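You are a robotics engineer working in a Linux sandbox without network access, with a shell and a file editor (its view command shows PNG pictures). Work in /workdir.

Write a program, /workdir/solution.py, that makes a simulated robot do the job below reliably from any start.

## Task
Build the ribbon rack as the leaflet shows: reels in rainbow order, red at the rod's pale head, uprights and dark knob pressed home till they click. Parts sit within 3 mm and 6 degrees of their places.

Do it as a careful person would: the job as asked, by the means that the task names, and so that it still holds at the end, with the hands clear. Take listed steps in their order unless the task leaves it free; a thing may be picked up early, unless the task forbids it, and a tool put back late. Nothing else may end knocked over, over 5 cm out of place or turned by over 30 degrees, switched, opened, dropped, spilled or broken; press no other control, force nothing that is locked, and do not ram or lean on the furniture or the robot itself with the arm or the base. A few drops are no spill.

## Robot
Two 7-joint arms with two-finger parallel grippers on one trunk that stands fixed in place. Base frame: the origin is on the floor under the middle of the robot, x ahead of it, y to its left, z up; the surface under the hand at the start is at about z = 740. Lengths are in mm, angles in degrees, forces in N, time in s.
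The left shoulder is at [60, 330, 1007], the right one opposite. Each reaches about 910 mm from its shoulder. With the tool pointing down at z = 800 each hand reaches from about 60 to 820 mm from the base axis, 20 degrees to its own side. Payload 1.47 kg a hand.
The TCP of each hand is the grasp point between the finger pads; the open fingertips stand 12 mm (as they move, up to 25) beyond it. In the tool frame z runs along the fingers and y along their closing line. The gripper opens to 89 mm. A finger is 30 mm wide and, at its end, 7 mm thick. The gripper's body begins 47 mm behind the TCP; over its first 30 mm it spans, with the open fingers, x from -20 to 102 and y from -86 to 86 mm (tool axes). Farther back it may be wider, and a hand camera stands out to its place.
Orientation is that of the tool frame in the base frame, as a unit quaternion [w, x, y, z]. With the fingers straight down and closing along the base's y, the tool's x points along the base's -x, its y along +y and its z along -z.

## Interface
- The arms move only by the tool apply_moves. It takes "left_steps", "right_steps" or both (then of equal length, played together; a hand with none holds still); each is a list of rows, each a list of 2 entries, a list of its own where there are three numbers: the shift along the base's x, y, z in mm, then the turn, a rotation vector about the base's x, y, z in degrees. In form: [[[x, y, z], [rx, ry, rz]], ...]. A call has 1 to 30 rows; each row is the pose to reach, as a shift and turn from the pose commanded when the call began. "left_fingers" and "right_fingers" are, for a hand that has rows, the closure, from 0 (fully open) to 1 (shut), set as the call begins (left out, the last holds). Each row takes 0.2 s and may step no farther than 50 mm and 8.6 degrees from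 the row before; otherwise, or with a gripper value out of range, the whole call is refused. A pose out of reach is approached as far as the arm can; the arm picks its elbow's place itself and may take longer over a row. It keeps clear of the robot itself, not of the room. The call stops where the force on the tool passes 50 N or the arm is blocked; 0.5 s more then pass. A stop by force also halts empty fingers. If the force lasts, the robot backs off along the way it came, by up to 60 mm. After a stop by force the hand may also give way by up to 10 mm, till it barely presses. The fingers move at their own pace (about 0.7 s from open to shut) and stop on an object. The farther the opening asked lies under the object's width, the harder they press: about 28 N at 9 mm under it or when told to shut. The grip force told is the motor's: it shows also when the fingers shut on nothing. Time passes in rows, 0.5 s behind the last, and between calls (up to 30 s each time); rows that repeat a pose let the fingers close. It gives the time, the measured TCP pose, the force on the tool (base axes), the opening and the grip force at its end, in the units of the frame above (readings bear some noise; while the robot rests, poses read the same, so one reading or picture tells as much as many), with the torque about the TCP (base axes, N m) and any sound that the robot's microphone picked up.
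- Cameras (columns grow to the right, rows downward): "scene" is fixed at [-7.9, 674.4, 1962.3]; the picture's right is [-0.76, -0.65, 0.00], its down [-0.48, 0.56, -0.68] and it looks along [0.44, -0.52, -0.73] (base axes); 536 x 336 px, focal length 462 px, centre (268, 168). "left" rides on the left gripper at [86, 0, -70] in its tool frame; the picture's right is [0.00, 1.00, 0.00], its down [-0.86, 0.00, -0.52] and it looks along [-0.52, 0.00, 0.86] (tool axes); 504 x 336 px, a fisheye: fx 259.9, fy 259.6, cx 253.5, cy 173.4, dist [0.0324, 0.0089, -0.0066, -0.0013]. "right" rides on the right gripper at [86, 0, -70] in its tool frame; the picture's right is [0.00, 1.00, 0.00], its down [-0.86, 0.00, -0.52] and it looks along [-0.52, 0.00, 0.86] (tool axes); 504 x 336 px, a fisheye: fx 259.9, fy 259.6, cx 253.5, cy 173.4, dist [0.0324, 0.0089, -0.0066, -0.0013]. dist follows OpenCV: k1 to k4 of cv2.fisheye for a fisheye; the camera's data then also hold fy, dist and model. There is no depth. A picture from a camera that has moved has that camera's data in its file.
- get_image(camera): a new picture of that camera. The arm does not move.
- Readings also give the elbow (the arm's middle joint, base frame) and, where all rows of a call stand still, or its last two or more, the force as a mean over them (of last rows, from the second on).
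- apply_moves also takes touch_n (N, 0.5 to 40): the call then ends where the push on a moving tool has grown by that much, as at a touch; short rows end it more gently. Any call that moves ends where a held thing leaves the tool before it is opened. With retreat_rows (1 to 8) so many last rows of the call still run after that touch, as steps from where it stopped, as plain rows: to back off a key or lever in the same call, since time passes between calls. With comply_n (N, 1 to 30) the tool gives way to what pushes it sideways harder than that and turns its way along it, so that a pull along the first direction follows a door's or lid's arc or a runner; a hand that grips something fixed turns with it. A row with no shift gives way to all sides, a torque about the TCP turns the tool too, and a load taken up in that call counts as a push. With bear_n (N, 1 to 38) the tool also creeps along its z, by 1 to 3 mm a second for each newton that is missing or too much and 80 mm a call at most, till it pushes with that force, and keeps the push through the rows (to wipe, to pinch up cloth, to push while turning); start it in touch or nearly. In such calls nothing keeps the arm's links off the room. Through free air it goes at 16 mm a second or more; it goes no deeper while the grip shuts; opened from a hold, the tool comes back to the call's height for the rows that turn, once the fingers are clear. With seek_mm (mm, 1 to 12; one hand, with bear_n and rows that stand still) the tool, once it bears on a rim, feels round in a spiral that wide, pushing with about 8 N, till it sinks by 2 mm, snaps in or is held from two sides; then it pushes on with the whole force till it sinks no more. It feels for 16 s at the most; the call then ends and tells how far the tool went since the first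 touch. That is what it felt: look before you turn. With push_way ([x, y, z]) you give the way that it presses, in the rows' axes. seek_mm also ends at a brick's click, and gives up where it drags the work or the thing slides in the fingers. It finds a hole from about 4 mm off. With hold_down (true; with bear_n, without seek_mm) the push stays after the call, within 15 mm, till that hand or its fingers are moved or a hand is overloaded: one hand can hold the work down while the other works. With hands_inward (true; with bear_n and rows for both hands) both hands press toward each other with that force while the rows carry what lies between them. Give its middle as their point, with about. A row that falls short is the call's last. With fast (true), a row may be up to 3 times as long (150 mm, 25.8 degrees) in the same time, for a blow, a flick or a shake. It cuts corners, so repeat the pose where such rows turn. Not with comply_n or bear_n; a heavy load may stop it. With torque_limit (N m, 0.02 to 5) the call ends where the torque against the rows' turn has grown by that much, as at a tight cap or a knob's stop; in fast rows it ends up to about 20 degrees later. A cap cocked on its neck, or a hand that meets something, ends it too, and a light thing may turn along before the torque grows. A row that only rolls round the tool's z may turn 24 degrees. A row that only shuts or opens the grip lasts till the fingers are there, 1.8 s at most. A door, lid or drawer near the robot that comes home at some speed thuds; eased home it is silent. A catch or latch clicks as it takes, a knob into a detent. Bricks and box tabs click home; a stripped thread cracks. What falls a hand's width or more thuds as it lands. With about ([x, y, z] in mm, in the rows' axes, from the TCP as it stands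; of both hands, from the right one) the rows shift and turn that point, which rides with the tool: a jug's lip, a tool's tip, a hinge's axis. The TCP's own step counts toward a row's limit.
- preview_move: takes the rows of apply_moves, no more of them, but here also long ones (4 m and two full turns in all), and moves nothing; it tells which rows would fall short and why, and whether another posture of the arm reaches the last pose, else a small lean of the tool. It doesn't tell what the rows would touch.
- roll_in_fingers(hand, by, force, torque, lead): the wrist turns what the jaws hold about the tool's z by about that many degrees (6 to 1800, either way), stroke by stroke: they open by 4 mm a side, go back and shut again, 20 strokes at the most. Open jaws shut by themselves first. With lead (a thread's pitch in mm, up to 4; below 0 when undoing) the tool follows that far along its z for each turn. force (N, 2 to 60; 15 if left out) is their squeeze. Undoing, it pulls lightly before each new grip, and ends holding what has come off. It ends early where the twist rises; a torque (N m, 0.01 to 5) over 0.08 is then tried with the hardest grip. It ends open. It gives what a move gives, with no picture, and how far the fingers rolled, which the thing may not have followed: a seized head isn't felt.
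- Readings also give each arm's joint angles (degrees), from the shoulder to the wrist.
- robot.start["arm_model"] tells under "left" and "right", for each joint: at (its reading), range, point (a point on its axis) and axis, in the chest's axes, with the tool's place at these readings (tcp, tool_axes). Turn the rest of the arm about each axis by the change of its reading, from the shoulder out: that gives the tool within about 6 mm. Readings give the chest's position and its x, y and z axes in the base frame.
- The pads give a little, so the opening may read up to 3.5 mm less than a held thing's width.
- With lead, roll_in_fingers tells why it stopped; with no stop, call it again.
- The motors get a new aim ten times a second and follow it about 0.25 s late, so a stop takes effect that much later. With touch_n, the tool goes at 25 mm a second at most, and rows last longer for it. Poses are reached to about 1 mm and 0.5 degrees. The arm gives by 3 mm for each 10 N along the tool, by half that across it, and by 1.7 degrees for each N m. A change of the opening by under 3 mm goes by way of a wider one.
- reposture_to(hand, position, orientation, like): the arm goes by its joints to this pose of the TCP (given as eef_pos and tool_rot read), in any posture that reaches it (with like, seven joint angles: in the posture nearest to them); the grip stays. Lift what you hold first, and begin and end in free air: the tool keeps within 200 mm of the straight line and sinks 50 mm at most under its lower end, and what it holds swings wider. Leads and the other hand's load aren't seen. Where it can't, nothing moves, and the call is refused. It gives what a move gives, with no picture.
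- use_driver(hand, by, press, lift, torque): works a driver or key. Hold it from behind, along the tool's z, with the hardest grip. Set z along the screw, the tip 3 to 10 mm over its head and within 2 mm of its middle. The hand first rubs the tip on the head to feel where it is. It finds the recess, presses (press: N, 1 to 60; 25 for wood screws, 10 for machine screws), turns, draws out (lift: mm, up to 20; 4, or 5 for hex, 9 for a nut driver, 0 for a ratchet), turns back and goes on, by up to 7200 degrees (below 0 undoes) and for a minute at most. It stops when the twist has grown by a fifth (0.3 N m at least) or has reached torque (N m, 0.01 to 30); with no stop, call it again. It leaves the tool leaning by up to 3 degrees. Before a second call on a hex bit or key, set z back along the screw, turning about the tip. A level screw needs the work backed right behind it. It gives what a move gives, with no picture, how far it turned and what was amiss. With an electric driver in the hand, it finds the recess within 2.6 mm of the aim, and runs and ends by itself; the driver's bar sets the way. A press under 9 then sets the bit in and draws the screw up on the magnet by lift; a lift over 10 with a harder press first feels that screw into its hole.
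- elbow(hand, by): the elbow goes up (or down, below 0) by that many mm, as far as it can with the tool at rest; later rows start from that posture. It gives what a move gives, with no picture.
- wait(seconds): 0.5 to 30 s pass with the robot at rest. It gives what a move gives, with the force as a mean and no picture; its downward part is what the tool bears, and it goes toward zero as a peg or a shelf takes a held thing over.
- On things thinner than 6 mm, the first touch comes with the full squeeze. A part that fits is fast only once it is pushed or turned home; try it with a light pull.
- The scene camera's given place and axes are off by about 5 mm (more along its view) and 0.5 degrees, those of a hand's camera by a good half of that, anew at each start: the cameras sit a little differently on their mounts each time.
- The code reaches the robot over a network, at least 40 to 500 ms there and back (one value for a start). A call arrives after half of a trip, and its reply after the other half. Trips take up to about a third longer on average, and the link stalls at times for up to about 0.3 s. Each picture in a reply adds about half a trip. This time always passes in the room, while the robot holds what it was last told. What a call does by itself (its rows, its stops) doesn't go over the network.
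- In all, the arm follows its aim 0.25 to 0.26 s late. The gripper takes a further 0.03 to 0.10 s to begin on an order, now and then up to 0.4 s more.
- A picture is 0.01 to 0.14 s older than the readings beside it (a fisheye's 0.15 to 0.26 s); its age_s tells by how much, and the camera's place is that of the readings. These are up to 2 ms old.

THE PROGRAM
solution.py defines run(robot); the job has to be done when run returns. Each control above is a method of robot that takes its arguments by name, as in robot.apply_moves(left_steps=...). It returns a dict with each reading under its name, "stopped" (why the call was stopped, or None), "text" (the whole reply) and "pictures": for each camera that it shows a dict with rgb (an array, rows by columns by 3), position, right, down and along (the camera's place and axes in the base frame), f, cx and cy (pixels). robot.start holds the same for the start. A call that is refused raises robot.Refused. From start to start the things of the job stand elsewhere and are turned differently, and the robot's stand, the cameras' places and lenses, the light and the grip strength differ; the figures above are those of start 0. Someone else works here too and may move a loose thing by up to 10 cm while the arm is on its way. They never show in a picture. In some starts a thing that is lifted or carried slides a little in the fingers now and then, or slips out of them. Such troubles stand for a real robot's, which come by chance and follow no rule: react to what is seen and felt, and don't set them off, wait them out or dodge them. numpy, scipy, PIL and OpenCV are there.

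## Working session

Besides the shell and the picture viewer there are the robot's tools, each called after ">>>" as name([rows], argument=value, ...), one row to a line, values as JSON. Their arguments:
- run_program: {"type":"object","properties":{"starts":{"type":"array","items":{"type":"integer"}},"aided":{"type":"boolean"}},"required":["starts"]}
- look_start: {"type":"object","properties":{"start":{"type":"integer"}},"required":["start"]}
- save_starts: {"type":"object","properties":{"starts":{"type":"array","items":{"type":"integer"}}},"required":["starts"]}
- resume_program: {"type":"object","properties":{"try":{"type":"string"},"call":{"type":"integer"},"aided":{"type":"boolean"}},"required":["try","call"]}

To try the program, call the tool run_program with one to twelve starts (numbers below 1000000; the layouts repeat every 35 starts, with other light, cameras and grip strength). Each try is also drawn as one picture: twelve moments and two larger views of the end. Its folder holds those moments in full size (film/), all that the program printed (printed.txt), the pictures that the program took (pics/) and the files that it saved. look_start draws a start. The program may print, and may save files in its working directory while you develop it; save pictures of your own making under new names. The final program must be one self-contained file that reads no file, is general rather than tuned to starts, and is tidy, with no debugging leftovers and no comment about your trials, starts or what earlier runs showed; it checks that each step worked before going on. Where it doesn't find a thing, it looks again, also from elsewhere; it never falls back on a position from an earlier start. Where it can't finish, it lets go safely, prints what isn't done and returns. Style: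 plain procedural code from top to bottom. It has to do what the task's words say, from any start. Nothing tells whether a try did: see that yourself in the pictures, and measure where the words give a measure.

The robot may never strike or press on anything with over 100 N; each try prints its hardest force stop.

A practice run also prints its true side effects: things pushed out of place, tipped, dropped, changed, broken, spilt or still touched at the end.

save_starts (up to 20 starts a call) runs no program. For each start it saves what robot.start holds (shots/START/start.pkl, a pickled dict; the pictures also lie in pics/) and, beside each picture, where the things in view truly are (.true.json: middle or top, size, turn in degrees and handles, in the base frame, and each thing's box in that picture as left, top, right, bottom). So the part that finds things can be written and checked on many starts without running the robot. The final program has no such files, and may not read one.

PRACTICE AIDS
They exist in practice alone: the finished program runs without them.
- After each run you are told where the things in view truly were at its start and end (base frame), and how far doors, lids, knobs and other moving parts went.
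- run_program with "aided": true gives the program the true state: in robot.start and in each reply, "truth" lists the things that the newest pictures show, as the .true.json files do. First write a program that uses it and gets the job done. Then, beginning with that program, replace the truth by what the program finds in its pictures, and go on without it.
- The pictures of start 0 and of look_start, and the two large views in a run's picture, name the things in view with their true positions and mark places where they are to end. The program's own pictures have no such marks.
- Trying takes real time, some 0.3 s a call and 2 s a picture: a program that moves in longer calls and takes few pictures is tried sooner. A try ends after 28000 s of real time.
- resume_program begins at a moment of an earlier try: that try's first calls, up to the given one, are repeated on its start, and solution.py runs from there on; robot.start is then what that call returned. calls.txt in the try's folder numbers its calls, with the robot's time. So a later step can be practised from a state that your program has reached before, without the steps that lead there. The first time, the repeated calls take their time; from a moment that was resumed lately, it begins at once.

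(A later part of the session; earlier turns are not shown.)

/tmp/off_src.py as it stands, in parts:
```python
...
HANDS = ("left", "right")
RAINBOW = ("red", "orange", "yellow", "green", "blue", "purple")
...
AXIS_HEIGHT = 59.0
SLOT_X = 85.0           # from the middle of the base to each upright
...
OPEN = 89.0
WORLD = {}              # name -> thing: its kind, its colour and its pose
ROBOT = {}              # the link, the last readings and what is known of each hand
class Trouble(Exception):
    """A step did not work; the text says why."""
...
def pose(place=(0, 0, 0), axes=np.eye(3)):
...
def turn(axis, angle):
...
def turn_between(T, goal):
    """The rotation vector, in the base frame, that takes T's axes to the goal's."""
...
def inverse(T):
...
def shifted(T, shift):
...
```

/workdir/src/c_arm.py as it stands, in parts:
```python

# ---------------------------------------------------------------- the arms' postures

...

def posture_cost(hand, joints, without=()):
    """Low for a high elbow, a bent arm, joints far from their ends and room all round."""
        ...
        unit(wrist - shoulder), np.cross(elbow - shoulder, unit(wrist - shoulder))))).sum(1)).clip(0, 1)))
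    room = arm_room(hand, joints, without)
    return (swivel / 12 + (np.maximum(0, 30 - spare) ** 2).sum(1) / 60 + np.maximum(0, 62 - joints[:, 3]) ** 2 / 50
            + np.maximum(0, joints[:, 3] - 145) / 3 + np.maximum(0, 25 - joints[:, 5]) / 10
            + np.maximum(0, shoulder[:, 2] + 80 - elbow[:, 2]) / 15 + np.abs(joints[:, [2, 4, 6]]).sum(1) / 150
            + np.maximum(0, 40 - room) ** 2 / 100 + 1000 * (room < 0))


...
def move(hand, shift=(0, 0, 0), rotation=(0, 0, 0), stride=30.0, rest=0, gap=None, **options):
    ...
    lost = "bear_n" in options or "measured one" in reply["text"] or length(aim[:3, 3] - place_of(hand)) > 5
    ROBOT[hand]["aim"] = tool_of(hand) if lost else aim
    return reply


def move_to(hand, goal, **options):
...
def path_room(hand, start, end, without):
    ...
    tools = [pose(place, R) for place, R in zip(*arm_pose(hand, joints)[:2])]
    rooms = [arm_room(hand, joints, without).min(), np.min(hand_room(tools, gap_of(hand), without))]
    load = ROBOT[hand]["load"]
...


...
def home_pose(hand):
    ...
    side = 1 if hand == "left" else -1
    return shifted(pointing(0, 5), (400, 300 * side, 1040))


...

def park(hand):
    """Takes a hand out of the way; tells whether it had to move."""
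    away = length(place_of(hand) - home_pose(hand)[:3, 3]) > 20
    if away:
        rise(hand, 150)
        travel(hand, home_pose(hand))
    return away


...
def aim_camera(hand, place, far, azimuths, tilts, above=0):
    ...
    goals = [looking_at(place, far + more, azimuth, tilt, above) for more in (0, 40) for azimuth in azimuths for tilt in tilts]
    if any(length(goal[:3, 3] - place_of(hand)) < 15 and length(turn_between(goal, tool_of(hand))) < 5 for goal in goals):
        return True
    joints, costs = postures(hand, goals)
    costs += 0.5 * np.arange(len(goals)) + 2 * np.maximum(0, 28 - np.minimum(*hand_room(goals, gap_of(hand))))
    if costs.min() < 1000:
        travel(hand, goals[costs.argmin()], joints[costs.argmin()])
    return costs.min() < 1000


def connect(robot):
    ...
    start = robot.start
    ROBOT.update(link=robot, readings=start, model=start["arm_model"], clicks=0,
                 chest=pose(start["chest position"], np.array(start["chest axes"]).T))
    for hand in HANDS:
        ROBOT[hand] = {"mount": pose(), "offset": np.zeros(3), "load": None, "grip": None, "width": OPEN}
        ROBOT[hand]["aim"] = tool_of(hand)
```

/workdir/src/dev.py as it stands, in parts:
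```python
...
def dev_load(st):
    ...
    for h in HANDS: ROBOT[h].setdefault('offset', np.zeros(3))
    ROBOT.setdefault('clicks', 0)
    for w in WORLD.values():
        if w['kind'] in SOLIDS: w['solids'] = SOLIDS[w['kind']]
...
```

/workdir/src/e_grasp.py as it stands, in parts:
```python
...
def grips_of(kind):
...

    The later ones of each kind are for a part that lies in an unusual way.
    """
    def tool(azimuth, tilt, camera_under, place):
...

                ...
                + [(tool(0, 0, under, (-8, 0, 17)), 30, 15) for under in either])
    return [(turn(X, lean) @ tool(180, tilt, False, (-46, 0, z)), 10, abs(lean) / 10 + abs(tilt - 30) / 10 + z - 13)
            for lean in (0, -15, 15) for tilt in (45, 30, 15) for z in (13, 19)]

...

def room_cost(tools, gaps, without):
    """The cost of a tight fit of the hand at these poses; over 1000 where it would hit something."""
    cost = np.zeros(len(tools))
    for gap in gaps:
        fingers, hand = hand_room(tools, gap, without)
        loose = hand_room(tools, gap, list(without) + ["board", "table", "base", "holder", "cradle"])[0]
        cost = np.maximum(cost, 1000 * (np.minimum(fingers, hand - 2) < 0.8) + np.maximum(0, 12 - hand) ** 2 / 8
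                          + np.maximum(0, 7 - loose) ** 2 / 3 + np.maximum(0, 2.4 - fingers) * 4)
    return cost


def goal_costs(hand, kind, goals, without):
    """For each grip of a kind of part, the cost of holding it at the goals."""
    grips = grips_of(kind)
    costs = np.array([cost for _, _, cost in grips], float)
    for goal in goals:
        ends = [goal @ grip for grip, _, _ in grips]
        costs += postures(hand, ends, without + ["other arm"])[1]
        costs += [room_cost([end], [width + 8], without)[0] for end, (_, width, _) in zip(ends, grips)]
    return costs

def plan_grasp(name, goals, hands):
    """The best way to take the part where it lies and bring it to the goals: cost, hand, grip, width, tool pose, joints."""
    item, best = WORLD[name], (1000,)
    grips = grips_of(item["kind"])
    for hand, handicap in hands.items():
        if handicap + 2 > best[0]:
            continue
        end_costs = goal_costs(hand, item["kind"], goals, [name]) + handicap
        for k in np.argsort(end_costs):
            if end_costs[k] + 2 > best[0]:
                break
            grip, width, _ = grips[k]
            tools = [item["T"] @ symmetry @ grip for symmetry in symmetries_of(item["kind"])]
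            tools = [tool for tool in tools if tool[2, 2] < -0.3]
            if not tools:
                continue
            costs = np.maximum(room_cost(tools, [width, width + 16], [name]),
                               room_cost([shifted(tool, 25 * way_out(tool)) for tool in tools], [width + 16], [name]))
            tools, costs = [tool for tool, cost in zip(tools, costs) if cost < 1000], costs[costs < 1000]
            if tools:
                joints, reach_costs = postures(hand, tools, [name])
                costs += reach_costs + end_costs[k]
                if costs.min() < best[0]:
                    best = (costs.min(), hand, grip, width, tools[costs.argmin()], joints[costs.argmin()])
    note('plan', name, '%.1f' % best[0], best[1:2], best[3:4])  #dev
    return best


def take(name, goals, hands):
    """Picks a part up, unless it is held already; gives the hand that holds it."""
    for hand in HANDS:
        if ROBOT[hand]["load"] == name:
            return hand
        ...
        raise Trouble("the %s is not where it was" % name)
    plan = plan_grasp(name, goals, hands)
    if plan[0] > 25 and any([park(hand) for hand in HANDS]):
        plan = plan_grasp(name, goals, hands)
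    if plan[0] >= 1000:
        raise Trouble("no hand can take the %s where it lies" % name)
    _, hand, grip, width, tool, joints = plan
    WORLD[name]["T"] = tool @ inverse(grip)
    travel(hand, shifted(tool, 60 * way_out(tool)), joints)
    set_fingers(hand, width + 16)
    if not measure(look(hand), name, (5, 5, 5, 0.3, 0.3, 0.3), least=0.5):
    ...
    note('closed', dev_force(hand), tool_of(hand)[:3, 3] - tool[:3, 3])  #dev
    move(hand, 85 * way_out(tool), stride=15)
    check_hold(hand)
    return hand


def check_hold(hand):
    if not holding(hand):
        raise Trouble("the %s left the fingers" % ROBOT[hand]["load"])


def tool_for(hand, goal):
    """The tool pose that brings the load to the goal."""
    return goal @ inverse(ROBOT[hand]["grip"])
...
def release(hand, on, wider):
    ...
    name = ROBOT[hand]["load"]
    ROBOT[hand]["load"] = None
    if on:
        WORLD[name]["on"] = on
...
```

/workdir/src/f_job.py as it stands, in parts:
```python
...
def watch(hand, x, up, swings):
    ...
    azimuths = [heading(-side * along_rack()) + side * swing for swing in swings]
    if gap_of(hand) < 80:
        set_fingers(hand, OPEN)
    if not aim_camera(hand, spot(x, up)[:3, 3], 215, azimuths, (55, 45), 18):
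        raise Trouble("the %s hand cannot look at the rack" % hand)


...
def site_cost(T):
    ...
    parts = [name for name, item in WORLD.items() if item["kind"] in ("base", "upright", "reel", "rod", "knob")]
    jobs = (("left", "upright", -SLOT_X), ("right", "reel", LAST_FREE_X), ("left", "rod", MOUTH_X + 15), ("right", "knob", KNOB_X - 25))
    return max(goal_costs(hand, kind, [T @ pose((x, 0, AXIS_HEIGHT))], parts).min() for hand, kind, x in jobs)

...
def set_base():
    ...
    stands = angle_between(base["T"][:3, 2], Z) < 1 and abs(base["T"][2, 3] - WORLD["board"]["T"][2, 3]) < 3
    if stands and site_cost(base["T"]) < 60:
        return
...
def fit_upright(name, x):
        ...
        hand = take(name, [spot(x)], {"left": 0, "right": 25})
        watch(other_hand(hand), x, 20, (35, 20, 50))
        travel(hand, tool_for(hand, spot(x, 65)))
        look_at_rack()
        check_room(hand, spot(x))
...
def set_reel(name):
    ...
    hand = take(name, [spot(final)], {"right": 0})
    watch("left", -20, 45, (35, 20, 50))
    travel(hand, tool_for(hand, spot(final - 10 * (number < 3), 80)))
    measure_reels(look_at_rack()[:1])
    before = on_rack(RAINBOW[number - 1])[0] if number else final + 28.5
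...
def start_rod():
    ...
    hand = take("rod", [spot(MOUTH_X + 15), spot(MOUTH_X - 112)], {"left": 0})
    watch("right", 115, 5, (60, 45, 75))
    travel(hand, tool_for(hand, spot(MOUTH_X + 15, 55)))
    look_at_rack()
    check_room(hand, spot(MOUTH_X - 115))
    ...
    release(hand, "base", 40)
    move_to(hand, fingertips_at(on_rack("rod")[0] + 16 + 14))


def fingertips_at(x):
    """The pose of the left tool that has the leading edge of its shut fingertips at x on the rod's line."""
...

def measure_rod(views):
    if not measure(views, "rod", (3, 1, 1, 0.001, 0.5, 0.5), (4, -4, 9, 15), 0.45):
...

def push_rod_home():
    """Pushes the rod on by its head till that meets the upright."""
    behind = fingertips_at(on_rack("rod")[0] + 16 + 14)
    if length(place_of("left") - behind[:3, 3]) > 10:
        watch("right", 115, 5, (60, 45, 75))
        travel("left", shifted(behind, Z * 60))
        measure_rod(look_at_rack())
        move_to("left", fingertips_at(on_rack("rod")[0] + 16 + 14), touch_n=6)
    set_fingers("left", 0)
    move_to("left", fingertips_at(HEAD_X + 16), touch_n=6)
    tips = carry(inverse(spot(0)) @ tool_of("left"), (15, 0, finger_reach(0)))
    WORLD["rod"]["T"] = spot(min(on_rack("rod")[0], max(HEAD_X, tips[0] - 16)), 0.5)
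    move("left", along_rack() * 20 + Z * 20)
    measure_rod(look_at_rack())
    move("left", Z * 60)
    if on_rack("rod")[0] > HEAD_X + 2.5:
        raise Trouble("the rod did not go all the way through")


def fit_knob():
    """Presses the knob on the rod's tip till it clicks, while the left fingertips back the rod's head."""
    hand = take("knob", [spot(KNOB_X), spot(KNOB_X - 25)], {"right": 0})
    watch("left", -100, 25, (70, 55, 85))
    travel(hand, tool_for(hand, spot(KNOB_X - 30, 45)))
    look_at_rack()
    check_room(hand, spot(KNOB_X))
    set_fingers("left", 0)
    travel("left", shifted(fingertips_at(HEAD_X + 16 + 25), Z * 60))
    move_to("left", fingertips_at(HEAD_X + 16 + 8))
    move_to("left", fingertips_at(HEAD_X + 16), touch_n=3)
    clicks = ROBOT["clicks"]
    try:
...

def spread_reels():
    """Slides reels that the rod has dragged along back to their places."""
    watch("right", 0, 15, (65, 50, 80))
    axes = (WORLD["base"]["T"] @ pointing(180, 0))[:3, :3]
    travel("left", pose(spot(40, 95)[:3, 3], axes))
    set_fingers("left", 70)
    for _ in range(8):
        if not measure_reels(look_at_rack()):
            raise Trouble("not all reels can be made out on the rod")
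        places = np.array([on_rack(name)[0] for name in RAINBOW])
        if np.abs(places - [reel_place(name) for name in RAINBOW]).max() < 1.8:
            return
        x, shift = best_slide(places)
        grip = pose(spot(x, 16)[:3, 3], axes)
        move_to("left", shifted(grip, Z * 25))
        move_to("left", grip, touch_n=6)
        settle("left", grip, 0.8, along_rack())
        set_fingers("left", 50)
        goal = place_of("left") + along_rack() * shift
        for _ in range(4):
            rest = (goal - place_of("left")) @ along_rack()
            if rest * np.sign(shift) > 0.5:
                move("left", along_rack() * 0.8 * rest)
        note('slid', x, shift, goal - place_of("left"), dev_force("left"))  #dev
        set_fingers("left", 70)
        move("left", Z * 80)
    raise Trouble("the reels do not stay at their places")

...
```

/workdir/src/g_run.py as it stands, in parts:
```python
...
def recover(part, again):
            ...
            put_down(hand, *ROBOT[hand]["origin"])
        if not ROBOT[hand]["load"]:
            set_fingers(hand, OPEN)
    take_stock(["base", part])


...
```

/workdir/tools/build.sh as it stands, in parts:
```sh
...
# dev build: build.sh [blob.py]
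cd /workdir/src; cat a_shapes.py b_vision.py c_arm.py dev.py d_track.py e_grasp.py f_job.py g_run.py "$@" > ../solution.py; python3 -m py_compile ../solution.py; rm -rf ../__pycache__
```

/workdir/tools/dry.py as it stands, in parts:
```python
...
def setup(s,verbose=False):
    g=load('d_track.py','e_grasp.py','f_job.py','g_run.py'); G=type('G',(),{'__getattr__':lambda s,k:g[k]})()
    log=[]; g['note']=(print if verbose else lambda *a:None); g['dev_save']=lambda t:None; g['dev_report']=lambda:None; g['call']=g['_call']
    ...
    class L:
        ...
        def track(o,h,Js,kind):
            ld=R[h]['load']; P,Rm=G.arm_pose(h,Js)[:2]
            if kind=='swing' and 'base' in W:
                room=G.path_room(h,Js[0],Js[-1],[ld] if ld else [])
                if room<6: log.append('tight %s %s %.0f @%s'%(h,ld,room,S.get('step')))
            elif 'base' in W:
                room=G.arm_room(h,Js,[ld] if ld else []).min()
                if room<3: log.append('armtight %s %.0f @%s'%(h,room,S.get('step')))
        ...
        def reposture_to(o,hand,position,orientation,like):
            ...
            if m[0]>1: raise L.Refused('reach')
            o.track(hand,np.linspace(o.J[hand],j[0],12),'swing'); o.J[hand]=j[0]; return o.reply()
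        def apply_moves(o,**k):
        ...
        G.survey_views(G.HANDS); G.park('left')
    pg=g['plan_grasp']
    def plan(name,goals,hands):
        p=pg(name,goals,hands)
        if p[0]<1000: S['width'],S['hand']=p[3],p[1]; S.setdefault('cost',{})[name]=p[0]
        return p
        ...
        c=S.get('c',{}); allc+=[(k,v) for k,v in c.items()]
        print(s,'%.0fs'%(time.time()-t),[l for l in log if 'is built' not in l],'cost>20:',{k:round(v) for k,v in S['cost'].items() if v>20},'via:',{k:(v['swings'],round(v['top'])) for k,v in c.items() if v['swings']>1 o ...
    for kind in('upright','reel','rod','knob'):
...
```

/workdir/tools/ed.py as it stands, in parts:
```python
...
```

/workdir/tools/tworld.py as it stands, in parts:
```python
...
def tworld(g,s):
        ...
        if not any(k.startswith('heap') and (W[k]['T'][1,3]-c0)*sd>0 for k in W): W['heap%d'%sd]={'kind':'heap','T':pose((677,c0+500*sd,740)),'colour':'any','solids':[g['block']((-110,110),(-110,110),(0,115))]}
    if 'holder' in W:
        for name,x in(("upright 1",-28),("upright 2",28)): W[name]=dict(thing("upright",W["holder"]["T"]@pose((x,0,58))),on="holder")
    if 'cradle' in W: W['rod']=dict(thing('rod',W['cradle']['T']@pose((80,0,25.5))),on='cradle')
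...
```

View /workdir/v/a.png

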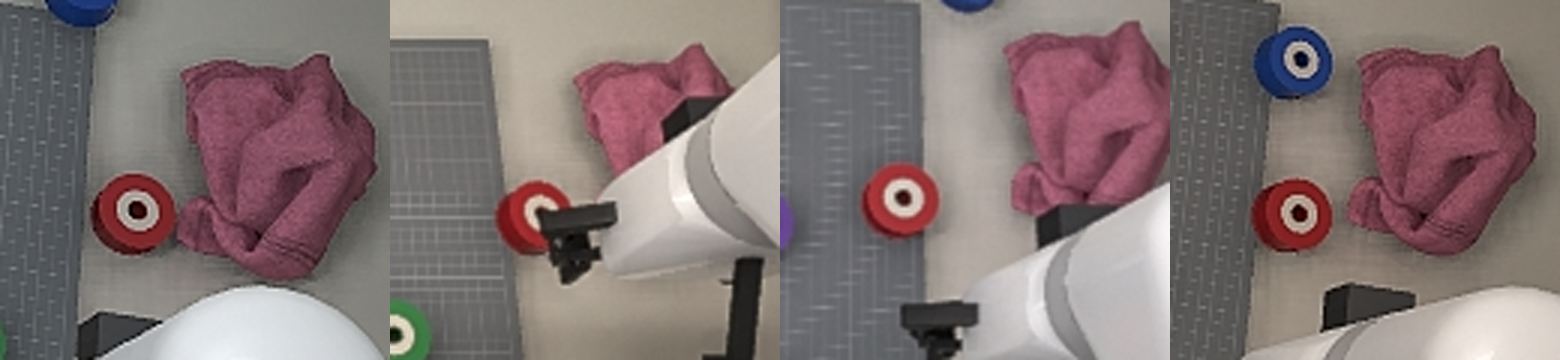

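```bash
cd /workdir; python3 - <<'E'
import sys; sys.path.insert(0,'tools')
from ed import *
func('c_arm.py','arm_room','''
def arms_apart(hand, joints):
    """The least gap to the other arm, as it stands and as it is about to stand, for rows of joint angles."""
    other = other_hand(hand)
    theirs = arm_balls(other, np.array([joints_of(other), *ROBOT[other]["ahead"]]))
    apart = length(arm_balls(hand, joints)[:, None, :, None] - theirs[:, None]) - BALL_RADII[:, None] - BALL_RADII
    return apart.min((1, 2, 3))


def arm_room(hand, joints, without=()):
    """The least gap between the arm and the things, or the other arm, for rows of joint angles."""
    balls = arm_balls(hand, joints)[:, :9]
    room = (distance(balls.reshape(-1, 3), obstacles(without), 140.0).reshape(-1, 9) - BALL_RADII[:9]).min(1)
    return room if "other arm" in without else np.minimum(room, arms_apart(hand, joints))
''')
func('c_arm.py','postures','''
def postures(hand, chains, without=(), near=None):
    """For each chain of tool poses, the best joint angles along it and their cost; over 1000 where there are none.

    The way from the posture that it is to be near, or else from the present one, counts as a cost.
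    """
    chains = np.array(chains)
    near = joints_of(hand) if near is None else near
    seeds = np.r_[SEEDS, near[None]]
    joints, found, costs = np.tile(seeds, (len(chains), 1)), [], np.zeros(len(chains) * len(seeds))
    for goals in chains.transpose(1, 0, 2, 3):
        joints, miss = solve_arm(hand, np.repeat(goals, len(seeds), 0), joints, 20 if found else 40)
        costs += 2000 * (miss > 1) + length(joints - (found[-1] if found else near)) / 40
        if (costs < 1000).any():
            costs[costs < 1000] += posture_cost(hand, joints[costs < 1000], without) / chains.shape[1]
        found.append(joints)
    best = costs.reshape(len(chains), -1).argmin(1) + len(seeds) * np.arange(len(chains))
    return np.stack(found, 1)[best], costs[best]
''')
sub('c_arm.py','+ np.maximum(0, 40 - room) ** 2 / 100 + 1000 * (room < 0))','+ np.maximum(0, 40 - room) ** 2 / 100 + 3000 * (room < 0))')
func('c_arm.py','travel','''
def travel(hand, goal, near=None):
    """Takes the tool through free air to a pose, in a posture near the given one; a load keeps as low as it can."""
    load = ROBOT[hand]["load"]
    without = [load] if load else []
    ((joints,),), (cost,) = postures(hand, [[goal]], without, near)
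    if cost > 1000 and make_way(hand, None):
        ((joints,),), (cost,) = postures(hand, [[goal]], without, near)
    if cost > 1000:
        raise Trouble("the %s hand cannot reach where it has to go" % hand)
    if near is not None:
        (close,), (miss,) = solve_arm(hand, goal[None], near[None], 20)
        joints = close if miss < 1 and posture_cost(hand, close[None], without)[0] < cost + 15 else joints
    for _ in range(3):
        now = joints_of(hand)
        for route in routes_between(hand, now, goal, joints, without)[:3]:
            if all(swing(hand, stop, way) for stop, way in route):
                return
            if load and not holding(hand):
                raise Trouble("the %s left the fingers" % load)
            if length(joints_of(hand) - now) > 3:
                break
        else:
            if not make_way(hand, None):
                move(hand, Z * 40)
    raise Trouble("the %s hand did not get where it had to go" % hand)


def routes_between(hand, now, goal, joints, without):
    """The direct way and ways over higher stops, as lists of poses with their joint angles; the best comes first."""
    enough = 11 if ROBOT[hand]["load"] else 22
    middle = (now + joints) / 2
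    place, R = (part[0] for part in arm_pose(hand, middle[None])[:2])
    stops = [pose(place + (-back, 0, up), R) for back, up in ((0, 25), (0, 60), (50, 60), (60, 120), (130, 170))]
    ways, misses = solve_arm(hand, np.array(stops + [home_pose(hand)]), np.array([middle] * 5 + [SEEDS[7]]))
    routes = [[(goal, joints)]]
    routes += [[(stop, way), (goal, joints)] for stop, way, miss in zip(stops + [home_pose(hand)], ways, misses) if miss < 1]
    costs = []
    for rank, route in enumerate(routes):
        chain = [now] + [way for _, way in route]
        if costs and min(costs) <= rank - enough:
            costs.append(rank)
        else:
            costs.append(rank - min(enough, *(path_room(hand, a, b, without) for a, b in zip(chain, chain[1:]))))
    return [routes[i] for i in np.argsort(costs)]


def make_way(hand, joints):
    """Parks the other hand, if it is empty and near these postures, or any (None); tells whether it moved."""
    other = other_hand(hand)
    near = joints is None or arms_apart(hand, np.array(joints)).min() < 20
    if not near or ROBOT[other]["load"] or ROBOT["parking"]:
        return False
    ROBOT["parking"] = True
    try:
        return park(other)
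    finally:
        ROBOT["parking"] = False
''')
sub('c_arm.py','''    if any(length(goal[:3, 3] - place_of(hand)) < 15 and length(turn_between(goal, tool_of(hand))) < 5 for goal in goals):
        return True
    joints, costs = postures(hand, goals)
''','''    there = any(length(goal[:3, 3] - place_of(hand)) < 15 and length(turn_between(goal, tool_of(hand))) < 5 for goal in goals)
    if there and arms_apart(hand, joints_of(hand)[None])[0] > 15:
        return True
    joints, costs = postures(hand, [[goal] for goal in goals])
''')
sub('c_arm.py','travel(hand, goals[costs.argmin()], joints[costs.argmin()])','travel(hand, goals[costs.argmin()], joints[costs.argmin(), 0])')
sub('c_arm.py','"grip": None, "width": OPEN}','"grip": None, "width": OPEN, "ahead": []}')
sub('c_arm.py','clicks=0,','clicks=0, parking=False,')
sub('dev.py',"    ROBOT.setdefault('clicks', 0)\n","    ROBOT.setdefault('clicks', 0); ROBOT.setdefault('parking', False)\n    for h in HANDS: ROBOT[h].setdefault('ahead', [])\n")
# grasp
func('e_grasp.py','room_cost','''
def room_cost(tools, gaps, without):
    """The cost of a tight fit of the hand at these poses; over 1000 where it would hit something other than cloth."""
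    soft = [name for name, item in WORLD.items() if item["kind"] == "heap"]
    cost = np.zeros(len(tools))
    for gap in gaps:
        fingers, hand = hand_room(tools, gap, without + soft)
        loose = hand_room(tools, gap, without + soft + ["board", "table", "base", "holder", "cradle"])[0]
        cloth = sum(np.maximum(0, 12 - room) for room in hand_room(tools, gap, set(WORLD) - set(soft)))
        cost = np.maximum(cost, 1000 * (np.minimum(fingers, hand - 2) < 0.8) + np.maximum(0, 12 - hand) ** 2 / 8
                          + np.maximum(0, 7 - loose) ** 2 / 3 + np.maximum(0, 2.4 - fingers) * 4 + cloth / 2)
    return cost
''')
func('e_grasp.py','goal_costs','''
def goal_costs(hand, kind, goals, without):
    """For each grip of a kind of part, the joint angles that hold it at the goals, and the cost of that."""
    grips = grips_of(kind)
    chains = [[goal @ grip for goal in goals] for grip, _, _ in grips]
    joints, costs = postures(hand, chains, without + ["other arm"], SEEDS[7])
    return joints, costs + [cost + room_cost(chain, [width + 8], without).max() for chain, (_, width, cost) in zip(chains, grips)]
''')
func('e_grasp.py','plan_grasp','''
def plan_grasp(name, goals, hands):
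    """The best way to take the part where it lies and bring it to the goals; hands gives a handicap for each hand."""
    item, best = WORLD[name], {"cost": 1000}
    grips = grips_of(item["kind"])
    for hand, handicap in hands.items():
        if handicap + 5 > best["cost"]:
            continue
        ends, end_costs = goal_costs(hand, item["kind"], goals, [name])
        for k in np.argsort(end_costs):
            if end_costs[k] + handicap + 5 > best["cost"]:
                break
            grip, width, _ = grips[k]
            tools = [item["T"] @ symmetry @ grip for symmetry in symmetries_of(item["kind"])]
            tools = [tool for tool in tools if tool[2, 2] < -0.3]
            if not tools:
                continue
            costs = np.maximum(room_cost(tools, [width, width + 16], [name]),
                               room_cost([shifted(tool, 25 * way_out(tool)) for tool in tools], [width + 16], [name]))
            chains = [[shifted(tool, 60 * way_out(tool)), tool] for tool, cost in zip(tools, costs) if cost < 1000]
            if chains:
                joints, reach_costs = postures(hand, chains, [name, "other arm"], ends[k, 0])
                costs = costs[costs < 1000] + reach_costs + end_costs[k] + handicap
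                i = costs.argmin()
                if costs[i] < best["cost"]:
                    best = {"cost": costs[i], "hand": hand, "grip": grip, "width": width,
                            "tool": chains[i][1], "joints": joints[i], "ends": ends[k]}
    note('plan', name, '%.1f' % best["cost"], best.get("hand"), best.get("width"))  #dev
    if best["cost"] >= 1000:
        raise Trouble("no hand can take the %s where it lies" % name)
    return best
''')
s=open('src/e_grasp.py').read()
a=s.index('    plan = plan_grasp(name, goals, hands)\n    if plan[0] > 25'); b=s.index('    set_fingers(hand, width + 16)')
s=s[:a]+'''    plan = plan_grasp(name, goals, hands)
    hand, grip, width, tool = (plan[key] for key in ("hand", "grip", "width", "tool"))
    WORLD[name]["T"] = tool @ inverse(grip)
    ROBOT[hand]["ahead"] = [*np.linspace(plan["joints"][1], plan["ends"][0], 6), *plan["ends"][1:]]
    make_way(hand, ROBOT[hand]["ahead"])
    travel(hand, shifted(tool, 60 * way_out(tool)), plan["joints"][0])
'''+s[b:]
s=s.replace('''    move(hand, 85 * way_out(tool), stride=15)
    check_hold(hand)
    return hand
''','''    move(hand, 85 * way_out(tool), stride=15)
    check_hold(hand)
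    ROBOT[hand]["ahead"] = list(plan["ends"])
    return hand


def bring(hand, goal):
    """Carries the load to the goal, in the posture that was planned for the work there."""
    make_way(hand, ROBOT[hand]["ahead"])
    travel(hand, tool_for(hand, goal), ROBOT[hand]["ahead"][0])
    check_hold(hand)
''')
s=s.replace('''    ROBOT[hand]["load"] = None
    if on:''','''    ROBOT[hand].update(load=None, ahead=[])
    if on:''')
open('src/e_grasp.py','w').write(s)
sub('f_job.py','goal_costs(hand, kind, [T @ pose((x, 0, AXIS_HEIGHT))], parts).min() for hand, kind, x in jobs)','goal_costs(hand, kind, [T @ pose((x, 0, AXIS_HEIGHT)) for x in xs], parts)[1].min() for hand, kind, xs in jobs)')
sub('f_job.py','''(("left", "upright", -SLOT_X), ("right", "reel", LAST_FREE_X), ("left", "rod", MOUTH_X + 15), ("right", "knob", KNOB_X - 25))''','''(("left", "upright", [-SLOT_X]), ("right", "reel", [LAST_FREE_X]),
            ("left", "rod", [MOUTH_X + 15, MOUTH_X - 115]), ("right", "knob", [KNOB_X - 25]))''')
sub('f_job.py','''        watch(other_hand(hand), x, 20, (35, 20, 50))
        travel(hand, tool_for(hand, spot(x, 65)))
''','''        bring(hand, spot(x, 65))
        watch(other_hand(hand), x, 20, (35, 20, 50))
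''')
sub('f_job.py','''    watch("left", -20, 45, (35, 20, 50))
    travel(hand, tool_for(hand, spot(final - 10 * (number < 3), 80)))
''','''    bring(hand, spot(final - 10 * (number < 3), 75))
    watch("left", -20, 45, (35, 20, 50))
''')
sub('f_job.py','''    watch("right", 115, 5, (60, 45, 75))
    travel(hand, tool_for(hand, spot(MOUTH_X + 15, 55)))
''','''    bring(hand, spot(MOUTH_X + 15, 45))
    watch("right", 115, 5, (60, 45, 75))
''')
sub('f_job.py','''    watch("left", -100, 25, (70, 55, 85))
    travel(hand, tool_for(hand, spot(KNOB_X - 30, 45)))
''','''    bring(hand, spot(KNOB_X - 30, 45))
    watch("left", -100, 25, (70, 55, 85))
''')
sub('f_job.py','take("knob", [spot(KNOB_X), spot(KNOB_X - 25)]','take("knob", [spot(KNOB_X - 25), spot(KNOB_X)]')
sub('g_run.py','''        if not ROBOT[hand]["load"]:
            set_fingers(hand, OPEN)
''','''        if not ROBOT[hand]["load"]:
            ROBOT[hand]["ahead"] = []
            set_fingers(hand, OPEN)
''')
s=open('tools/tworld.py').read()
s=s.replace("    if 'holder' in W:\n","""    for k in [k for k in W if k.startswith('heap')]: del W[k]
    for k,w in pickle.load(open('/workdir/runs/015_start12/state_s00.pkl','rb'))['world'].items():
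        if k.startswith('heap'): W[k]=dict(w,T=W['board']['T'])
    for n,t in T.items():
        k=n.split()[0] if 'reel' in n else 'knob' if 'knob' in n else None
        if k and t['tilt']>3:
            l=g['carry'](g['inverse'](W['board']['T']),t['centre']); ax=int(abs(abs(l[0])-360)>abs(abs(l[1])-160))
            W[k]['T']=pose(t['centre'],g['twist'](np.cross(Z,W['board']['T'][:3,ax]*np.sign(l[ax]))*t['tilt'])@W[k]['T'][:3,:3])
    if 'holder' in W:\n""")
open('tools/tworld.py','w').write(s)
s=open('tools/dry.py').read()
s=s.replace("if p[0]<1000: S['width'],S['hand']=p[3],p[1]; S.setdefault('cost',{})[name]=p[0]","S['width'],S['hand']=p['width'],p['hand']; S.setdefault('cost',{})[name]=p['cost']")
s=s.replace("[l for l in log if 'is built' not in l],'cost>20:',{k:round(v) for k,v in S['cost'].items() if v>20}","[l[:100] for l in dict.fromkeys(log) if 'is built' not in l],'cost>35:',{k:round(v) for k,v in S['cost'].items() if v>35}")
open('tools/dry.py','w').write(s)
E
export OMP_NUM_THREADS=1 OPENBLAS_NUM_THREADS=1; timeout 550 python3 tools/dry.py 1 5 12 18 & timeout 550 python3 tools/dry.py 0 9 10 29; wait
```

```text
1 34s ['tight right None -13 @None', 'armtight right -64 @fit_upright upright 1', 'tight right None -72 @fit_upright upright 1', 'armtight left -77 @set_reel red', 'tight left None -57 @set_reel red', 'tight left None -25 @set_reel orange', 'tight left None -12 @set_reel orange'] cost>35: {} via: {'upright 2': (2, 159), 'orange': (2, 134), 'yellow': (2, 215), 'green': (2, 134), 'blue': (2, 134), 'purple': (2, 134), 'knob': (2, 104)}
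0 35s ['armtight right -86 @fit_upright upright 1', 'tight right None -87 @fit_upright upright 1', 'armtight left -75 @set_reel red', 'tight left None -53 @set_reel red', 'tight left None -64 @set_reel orange', 'Trouble with the base: the left hand cannot reach where it has to go', 'Not done: spread_reels (base), check_rack (base); the left hand cannot reach where it has to go.'] cost>35: {} via: {'upright 2': (2, 158), 'red': (2, 134), 'orange': (2, 134), 'yellow': (2, 141), 'green': (2, 134), 'blue': (2, 134), 'purple': (2, 134)}
5 32s ['armtight right -49 @fit_upright upright 1', 'tight right None -81 @fit_upright upright 1', 'armtight left -77 @set_reel red', 'tight left None -59 @set_reel red', 'tight left None -53 @set_reel orange', 'Trouble with the orange: the right hand cannot reach where it has to go', 'Not done: set_reel (orange), set_reel (yellow), set_reel (green), set_reel (blue), set_reel (purple)'] cost>35: {} via: {'upright 2': (2, 159), 'red': (2, 134)}
9 53s ['armtight right -61 @fit_upright upright 1', 'tight right None -68 @fit_upright upright 1', 'armtight left -75 @set_reel red', 'tight left None -58 @set_reel red', 'tight left None -63 @set_reel orange', 'tight left None -30 @set_reel orange', 'tight left None -4 @set_reel purple'] cost>35: {} via: {'upright 2': (2, 158), 'red': (2, 134), 'orange': (2, 134), 'yellow': (2, 137), 'blue': (2, 169), 'purple': (2, 134)}
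12 45s ['armtight right -75 @fit_upright upright 1', 'tight right None -66 @fit_upright upright 1', 'armtight left -75 @set_reel red', 'tight left None -59 @set_reel red', 'tight left None -49 @set_reel orange', 'tight left None -26 @set_reel orange'] cost>35: {} via: {'upright 2': (2, 158), 'red': (2, 134), 'orange': (2, 134), 'blue': (2, 134)}
18 17s ['armtight right -49 @fit_upright upright 1', 'tight right None -70 @fit_upright upright 1', 'armtight left -73 @set_reel red', 'tight left None -48 @set_reel red', 'short right 1 @set_reel red', 'Trouble with the orange: the left hand cannot reach where it has to go', 'armtight left -14 @set_reel orange', 'Not done: set_reel (orange), set_reel (yellow), set_reel (green), set_reel (blue), set_reel (purple)', 'The left hand is not clear: the left hand cannot reach where it has to go'] cost>35: {'red': 51, 'orange': 55} via: {'upright 2': (2, 159), 'red': (2, 134)}
upright {'far': 389.3, 'top': 150.8, 'swings': 1.5, 'deg': 29.5, 'minx': 668.7}
reel {'far': 500.1, 'top': 139.5, 'swings': 1.7, 'deg': 120.8, 'minx': 577.6}
rod {'far': 342.6, 'top': 110.6, 'swings': 1.0, 'deg': 19.0, 'minx': 552.5}
knob {'far': 421.5, 'top': 103.7, 'swings': 1.5, 'deg': 88.8, 'minx': 487.6}
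10 43s ['armtight right -75 @fit_upright upright 1', 'tight right None -66 @fit_upright upright 1', 'armtight left -75 @set_reel red', 'tight left None -59 @set_reel red', 'tight right red -1 @set_reel red', 'tight left None -72 @set_reel orange'] cost>35: {} via: {'upright 2': (2, 158), 'red': (2, 134), 'orange': (2, 134), 'green': (2, 134), 'blue': (2, 134), 'purple': (2, 134)}
29 32s ['armtight right -59 @fit_upright upright 1', 'tight right None -69 @fit_upright upright 1', 'armtight left -77 @set_reel red', 'tight left None -56 @set_reel red', 'short left 55 @start_rod rod', 'Trouble with the rod: the left hand cannot reach where it has to go', 'short left 11 @push_rod_home rod', 'Not done: push_rod_home (rod), fit_knob (knob), spread_reels (base), check_rack (base); the left han'] cost>35: {} via: {'upright 2': (2, 158), 'upright 1': (2, 158), 'red': (2, 136), 'orange': (2, 134), 'yellow': (2, 134), 'green': (2, 134), 'blue': (2, 134), 'purple': (2, 134)}
upright {'far': 397.8, 'top': 152.4, 'swings': 1.6, 'deg': 25.5, 'minx': 683.5}
reel {'far': 479.8, 'top': 135.8, 'swings': 1.9, 'deg': 110.1, 'minx': 595.3}
rod {'far': 403.8, 'top': 112.2, 'swings': 1.0, 'deg': 39.4, 'minx': 565.3}
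knob {'far': 391.6, 'top': 103.7, 'swings': 1.0, 'deg': 93.2, 'minx': 536.8}
```

```bash
cd /workdir; python3 - <<'E'
import sys; sys.path.insert(0,'tools')
from ed import *
func('c_arm.py','arms_apart','''
def arms_apart(hand, joints, others):
    """The least gap to the other arm in any of its postures (others), for rows of joint angles."""
    theirs = arm_balls(other_hand(hand), np.array(others))
    apart = length(arm_balls(hand, joints)[:, None, :, None] - theirs[:, None]) - BALL_RADII[:, None] - BALL_RADII
    return apart.min((1, 2, 3))
''')
func('c_arm.py','arm_room','''
def arm_room(hand, joints, without, others):
    """The least gap between the arm and the things, or the other arm, for rows of joint angles."""
    balls = arm_balls(hand, joints)[:, :9]
    room = distance(balls.reshape(-1, 3), obstacles(without), 140.0).reshape(-1, 9) - BALL_RADII[:9]
    return np.minimum(room.min(1), arms_apart(hand, joints, others))
''')
sub('c_arm.py','def posture_cost(hand, joints, without=()):','def posture_cost(hand, joints, without, others):')
sub('c_arm.py','    room = arm_room(hand, joints, without)\n','    room = arm_room(hand, joints, without, others)\n')
sub('c_arm.py','''def postures(hand, chains, without=(), near=None):''','''def postures(hand, chains, without=(), near=None, alone=False):''')
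sub('c_arm.py','''    The way from the posture that it is to be near, or else from the present one, counts as a cost.
    """
    chains = np.array(chains)
''','''    The way from the posture that it is to be near, or else from the present one, counts as a cost.
    The other arm counts as it stands and as it is about to stand; with alone, as if it were parked.
    """
    chains, other = np.array(chains), other_hand(hand)
    others = [ROBOT[other]["home"]] if alone else [joints_of(other), *ROBOT[other]["ahead"]]
''')
sub('c_arm.py','posture_cost(hand, joints[costs < 1000], without) /','posture_cost(hand, joints[costs < 1000], without, others) /')
sub('c_arm.py','arm_room(hand, joints, without).min(), np.min','arm_room(hand, joints, without, [joints_of(other_hand(hand))]).min(), np.min')
sub('c_arm.py','(400, 300 * side, 1040)','(380, 400 * side, 1050)')
func('c_arm.py','travel','''
def travel(hand, goal, planned=None):
    """Takes the tool through free air to a pose, in the planned posture if that fits."""
    load = ROBOT[hand]["load"]
    without = [load] if load else []
    if planned is not None:
        (joints,), (miss,) = solve_arm(hand, goal[None], planned[None], 20)
    if planned is None or miss > 1:
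        ((joints,),), (cost,) = postures(hand, [[goal]], without, alone=not ROBOT[other_hand(hand)]["load"])
        if cost > 1000:
            raise Trouble("the %s hand cannot reach where it has to go" % hand)
        make_way(hand, [joints])
    for _ in range(3):
        now = joints_of(hand)
        for route in routes_between(hand, now, goal, joints, without)[:3]:
            if all(swing(hand, stop, way) for stop, way in route):
                return
            if load and not holding(hand):
                raise Trouble("the %s left the fingers" % load)
            if length(joints_of(hand) - now) > 3:
                break
        else:
            move(hand, Z * 40)
    raise Trouble("the %s hand did not get where it had to go" % hand)
''')
sub('c_arm.py','np.array([middle] * 5 + [SEEDS[7]]))','np.array([middle] * 5 + [ROBOT[hand]["home"]]))')
func('c_arm.py','make_way','''
def make_way(hand, joints):
    """Parks the other hand, if it is empty and near these postures of this one."""
    other = other_hand(hand)
    if not ROBOT[other]["load"] and arms_apart(hand, np.array(joints), [joints_of(other)]).min() < 20:
        park(other)
''')
func('c_arm.py','park','''
def park(hand):
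    """Takes a hand out of the way."""
    ROBOT[hand]["ahead"] = []
    if length(place_of(hand) - home_pose(hand)[:3, 3]) > 20:
        rise(hand, 150)
        travel(hand, home_pose(hand), ROBOT[hand]["home"])
''')
sub('c_arm.py','''    if there and arms_apart(hand, joints_of(hand)[None])[0] > 15:''','''    other = other_hand(hand)
    if there and arms_apart(hand, joints_of(hand)[None], [joints_of(other), *ROBOT[other]["ahead"]])[0] > 15:''')
sub('c_arm.py','clicks=0, parking=False,','clicks=0,')
sub('c_arm.py','''        ROBOT[hand]["aim"] = tool_of(hand)


''' if False else '''"ahead": []}
        ROBOT[hand]["aim"] = tool_of(hand)
''','''"ahead": [], "home": SEEDS[7]}
        ROBOT[hand]["aim"] = tool_of(hand)
    for hand in HANDS:
        ROBOT[hand]["home"] = postures(hand, [[home_pose(hand)]], near=SEEDS[7])[0][0, 0]
''')
sub('dev.py',"; ROBOT.setdefault('parking', False)","")
sub('dev.py',"ROBOT[h].setdefault('ahead', [])","ROBOT[h].setdefault('ahead', []); ROBOT[h].setdefault('home', SEEDS[7])")
sub('e_grasp.py','postures(hand, chains, without + ["other arm"], SEEDS[7])','postures(hand, chains, without, SEEDS[7], alone=True)')
sub('e_grasp.py','''postures(hand, chains, [name, "other arm"], ends[k, 0])
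''','''postures(hand, chains, [name], ends[k, 0], alone=True)
                reach_costs += 3 * (arms_apart(hand, joints[:, 0], [joints_of(other_hand(hand))]) < 20)
''')
sub('e_grasp.py','''    ROBOT[hand]["ahead"] = [*np.linspace(plan["joints"][1], plan["ends"][0], 6), *plan["ends"][1:]]
    make_way(hand, ROBOT[hand]["ahead"])
''','''    make_way(hand, [*np.linspace(joints_of(hand), plan["joints"][0], 5)[1:],
                    *np.linspace(plan["joints"][1], plan["ends"][0], 5), *plan["ends"]])
''')
sub('e_grasp.py','''    The later ones of each kind are for a part that lies in an unusual way.
''','''    The later ones of each kind are for a part that lies in an unusual way. Two kinds are no parts:
    "row" takes two reels where they meet, and "head" puts the shut fingertips against the rod's head.
''')
sub('e_grasp.py','''    return [(turn(X, lean) @ tool(180, tilt, False, (-46, 0, z))''','''    if kind == "row":
        return [(turn(X, lean) @ tool(0, 0, under, (0, 0, 16)), 56, abs(lean) / 5) for lean in (0, -12, 12) for under in either]
    if kind == "head":
        return [(turn(X, lean) @ pointing(180, tilt) @ pose((-15, 0, -finger_reach(0))), 0, abs(lean) / 10 + abs(tilt - 30) / 10)
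                for lean in (0, -15, 15, -30, 30) for tilt in (45, 30, 15)]
    return [(turn(X, lean) @ tool(180, tilt, False, (-46, 0, z))''')
sub('e_grasp.py','''def check_hold(hand):''','''def reach_over(kind, goals, hands, without):
    """Brings an empty hand above the first goal, ready to work at all of them; gives the hand and its grip."""
    options = [(cost, hand, grip, joints) for hand in hands
               for (grip, _, _), joints, cost in zip(grips_of(kind), *goal_costs(hand, kind, goals, without))]
    cost, hand, grip, joints = min(options, key=lambda option: option[0])
    if cost > 1000:
        raise Trouble("no hand has room at the rack")
    make_way(hand, joints)
    travel(hand, shifted(goals[0] @ grip, Z * 70), joints[0])
    ROBOT[hand]["ahead"] = list(joints)
    return hand, grip


def check_hold(hand):''')
sub('f_job.py','site_cost(base["T"]) < 60','site_cost(base["T"]) < 35')
sub('f_job.py','''    move_to(hand, fingertips_at(on_rack("rod")[0] + 16 + 14))
''','''    move(hand, Z * 55)
''')
s=open('src/f_job.py').read(); a=s.index('def fingertips_at'); b=s.index('def measure_rod'); open('src/f_job.py','w').write(s[:a]+s[b:])
func('f_job.py','push_rod_home','''
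def push_rod_home():
    """Pushes the rod on by its head till that meets the upright."""
    set_fingers("left", 0)
    hand, tips = reach_over("head", [spot(on_rack("rod")[0] + 28), spot(HEAD_X + 16)], ["left"], ["rod"])
    watch("right", 115, 5, (60, 45, 75))
    measure_rod(look_at_rack())
    move_to(hand, spot(on_rack("rod")[0] + 28, 30) @ tips)
    move_to(hand, spot(on_rack("rod")[0] + 28) @ tips, touch_n=6)
    move_to(hand, spot(HEAD_X + 16) @ tips, touch_n=6)
    pushed_to = (inverse(spot(0)) @ tool_of(hand) @ inverse(tips))[0, 3] - 16
    WORLD["rod"]["T"] = spot(min(on_rack("rod")[0], max(HEAD_X, pushed_to)), 0.5)
    move(hand, along_rack() * 20 + Z * 20)
    measure_rod(look_at_rack())
    move(hand, Z * 50)
    ROBOT[hand]["ahead"] = []
    if on_rack("rod")[0] > HEAD_X + 2.5:
        raise Trouble("the rod did not go all the way through")
''')
sub('f_job.py','''    travel("left", shifted(fingertips_at(HEAD_X + 16 + 25), Z * 60))
    move_to("left", fingertips_at(HEAD_X + 16 + 8))
    move_to("left", fingertips_at(HEAD_X + 16), touch_n=3)
''','''    _, tips = reach_over("head", [spot(HEAD_X + 16 + 20), spot(HEAD_X + 16)], ["left"], ["rod"])
    move_to("left", spot(HEAD_X + 16 + 10) @ tips)
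    move_to("left", spot(HEAD_X + 16) @ tips, touch_n=3)
''')
sub('f_job.py','''        move("left", along_rack() * 20 + Z * 20)
    if ROBOT''','''        move("left", along_rack() * 20 + Z * 20)
        ROBOT["left"]["ahead"] = []
    if ROBOT''')
func('f_job.py','spread_reels','''
def spread_reels():
    """Slides reels that the rod has dragged along back to their places."""
    hand, grip = reach_over("row", [spot(0), spot(55), spot(-55)], HANDS, list(RAINBOW))
    set_fingers(hand, 70)
    watch(other_hand(hand), 0, 15, (65, 50, 80))
    for _ in range(8):
        if not measure_reels(look_at_rack()):
            raise Trouble("not all reels can be made out on the rod")
        places = np.array([on_rack(name)[0] for name in RAINBOW])
        if np.abs(places - [reel_place(name) for name in RAINBOW]).max() < 1.8:
            return park(hand)
        x, shift = best_slide(places)
        move_to(hand, spot(x) @ grip @ pose(-Z * 28))
        move_to(hand, spot(x) @ grip, touch_n=6)
        settle(hand, spot(x) @ grip, 0.8, along_rack())
        set_fingers(hand, 50)
        goal = place_of(hand) + along_rack() * shift
        for _ in range(4):
            rest = (goal - place_of(hand)) @ along_rack()
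            if rest * np.sign(shift) > 0.5:
                move(hand, along_rack() * 0.8 * rest)
        note('slid', x, shift, goal - place_of(hand), dev_force(hand))  #dev
        set_fingers(hand, 70)
        move(hand, tool_of(hand)[:3, 2] * -70)
    raise Trouble("the reels do not stay at their places")
''')
sub('f_job.py','''    if gap_of(hand) < 80:
        set_fingers(hand, OPEN)
    if not aim_camera(hand, spot(x, up)[:3, 3], 215, azimuths, (55, 45), 18):
        raise''','''    if gap_of(hand) < 80:
        set_fingers(hand, OPEN)
    ROBOT[hand]["ahead"] = []
    if not any(aim_camera(hand, spot(x, up)[:3, 3], far, azimuths, (55, 45), 18) for far in (215, 295)):
        raise''')
s=open('tools/dry.py').read()
s=s.replace("G.arm_room(h,Js,[ld] if ld else [])","G.arm_room(h,Js,[ld] if ld else [],[o.J[G.other_hand(h)]])")
s=s.replace("'via:',{k:(v['swings'],round(v['top'])) for k,v in c.items() if v['swings']>1 or v['top']>190}","'high:',{k:(v['swings'],round(v['top'])) for k,v in c.items() if v['swings']>2 or v['top']>175},'swings',S['t']")
s=s.replace("o.track(hand,np.linspace","S['t']+=1; o.track(hand,np.linspace")
s=s.replace("if kind=='swing' and 'base' in W:","if kind=='swing' and S.get('step'):").replace("elif 'base' in W:","elif S.get('step'):")
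open('tools/dry.py','w').write(s)
E
export OMP_NUM_THREADS=1 OPENBLAS_NUM_THREADS=1; timeout 550 python3 tools/dry.py 1 5 12 18 & timeout 550 python3 tools/dry.py 0 9 10 29; wait
```

```text
0 41s [] cost>35: {} high: {} swings 57
1 45s [] cost>35: {} high: {'yellow': (2, 215)} swings 59
9 41s [] cost>35: {} high: {} swings 58
5 44s [] cost>35: {} high: {'yellow': (2, 187)} swings 56
10 34s ['tight right red -1 @set_reel red'] cost>35: {} high: {} swings 55
12 32s [] cost>35: {} high: {} swings 50
29 38s ['tight right None -4 @fit_upright upright 1', 'tight right None -24 @spread_reels base', 'tight right None -4 @check_rack base'] cost>35: {} high: {} swings 55
upright {'far': 397.8, 'top': 152.4, 'swings': 1.6, 'deg': 25.5, 'minx': 683.5}
reel {'far': 476.2, 'top': 135.8, 'swings': 1.9, 'deg': 113.7, 'minx': 597.8}
rod {'far': 403.8, 'top': 112.2, 'swings': 1.0, 'deg': 39.4, 'minx': 565.3}
knob {'far': 417.3, 'top': 103.7, 'swings': 1.0, 'deg': 95.6, 'minx': 511.9}
18 56s ['tight right red 3 @set_reel red', 'tight right None -3 @spread_reels base', 'tight right None -4 @check_rack base'] cost>35: {} high: {} swings 61
upright {'far': 399.4, 'top': 150.8, 'swings': 1.5, 'deg': 28.2, 'minx': 662.5}
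reel {'far': 490.8, 'top': 140.7, 'swings': 1.8, 'deg': 127.6, 'minx': 571.8}
rod {'far': 350.4, 'top': 110.7, 'swings': 1.0, 'deg': 23.4, 'minx': 552.8}
knob {'far': 417.2, 'top': 103.7, 'swings': 1.2, 'deg': 91.6, 'minx': 489.9}
```

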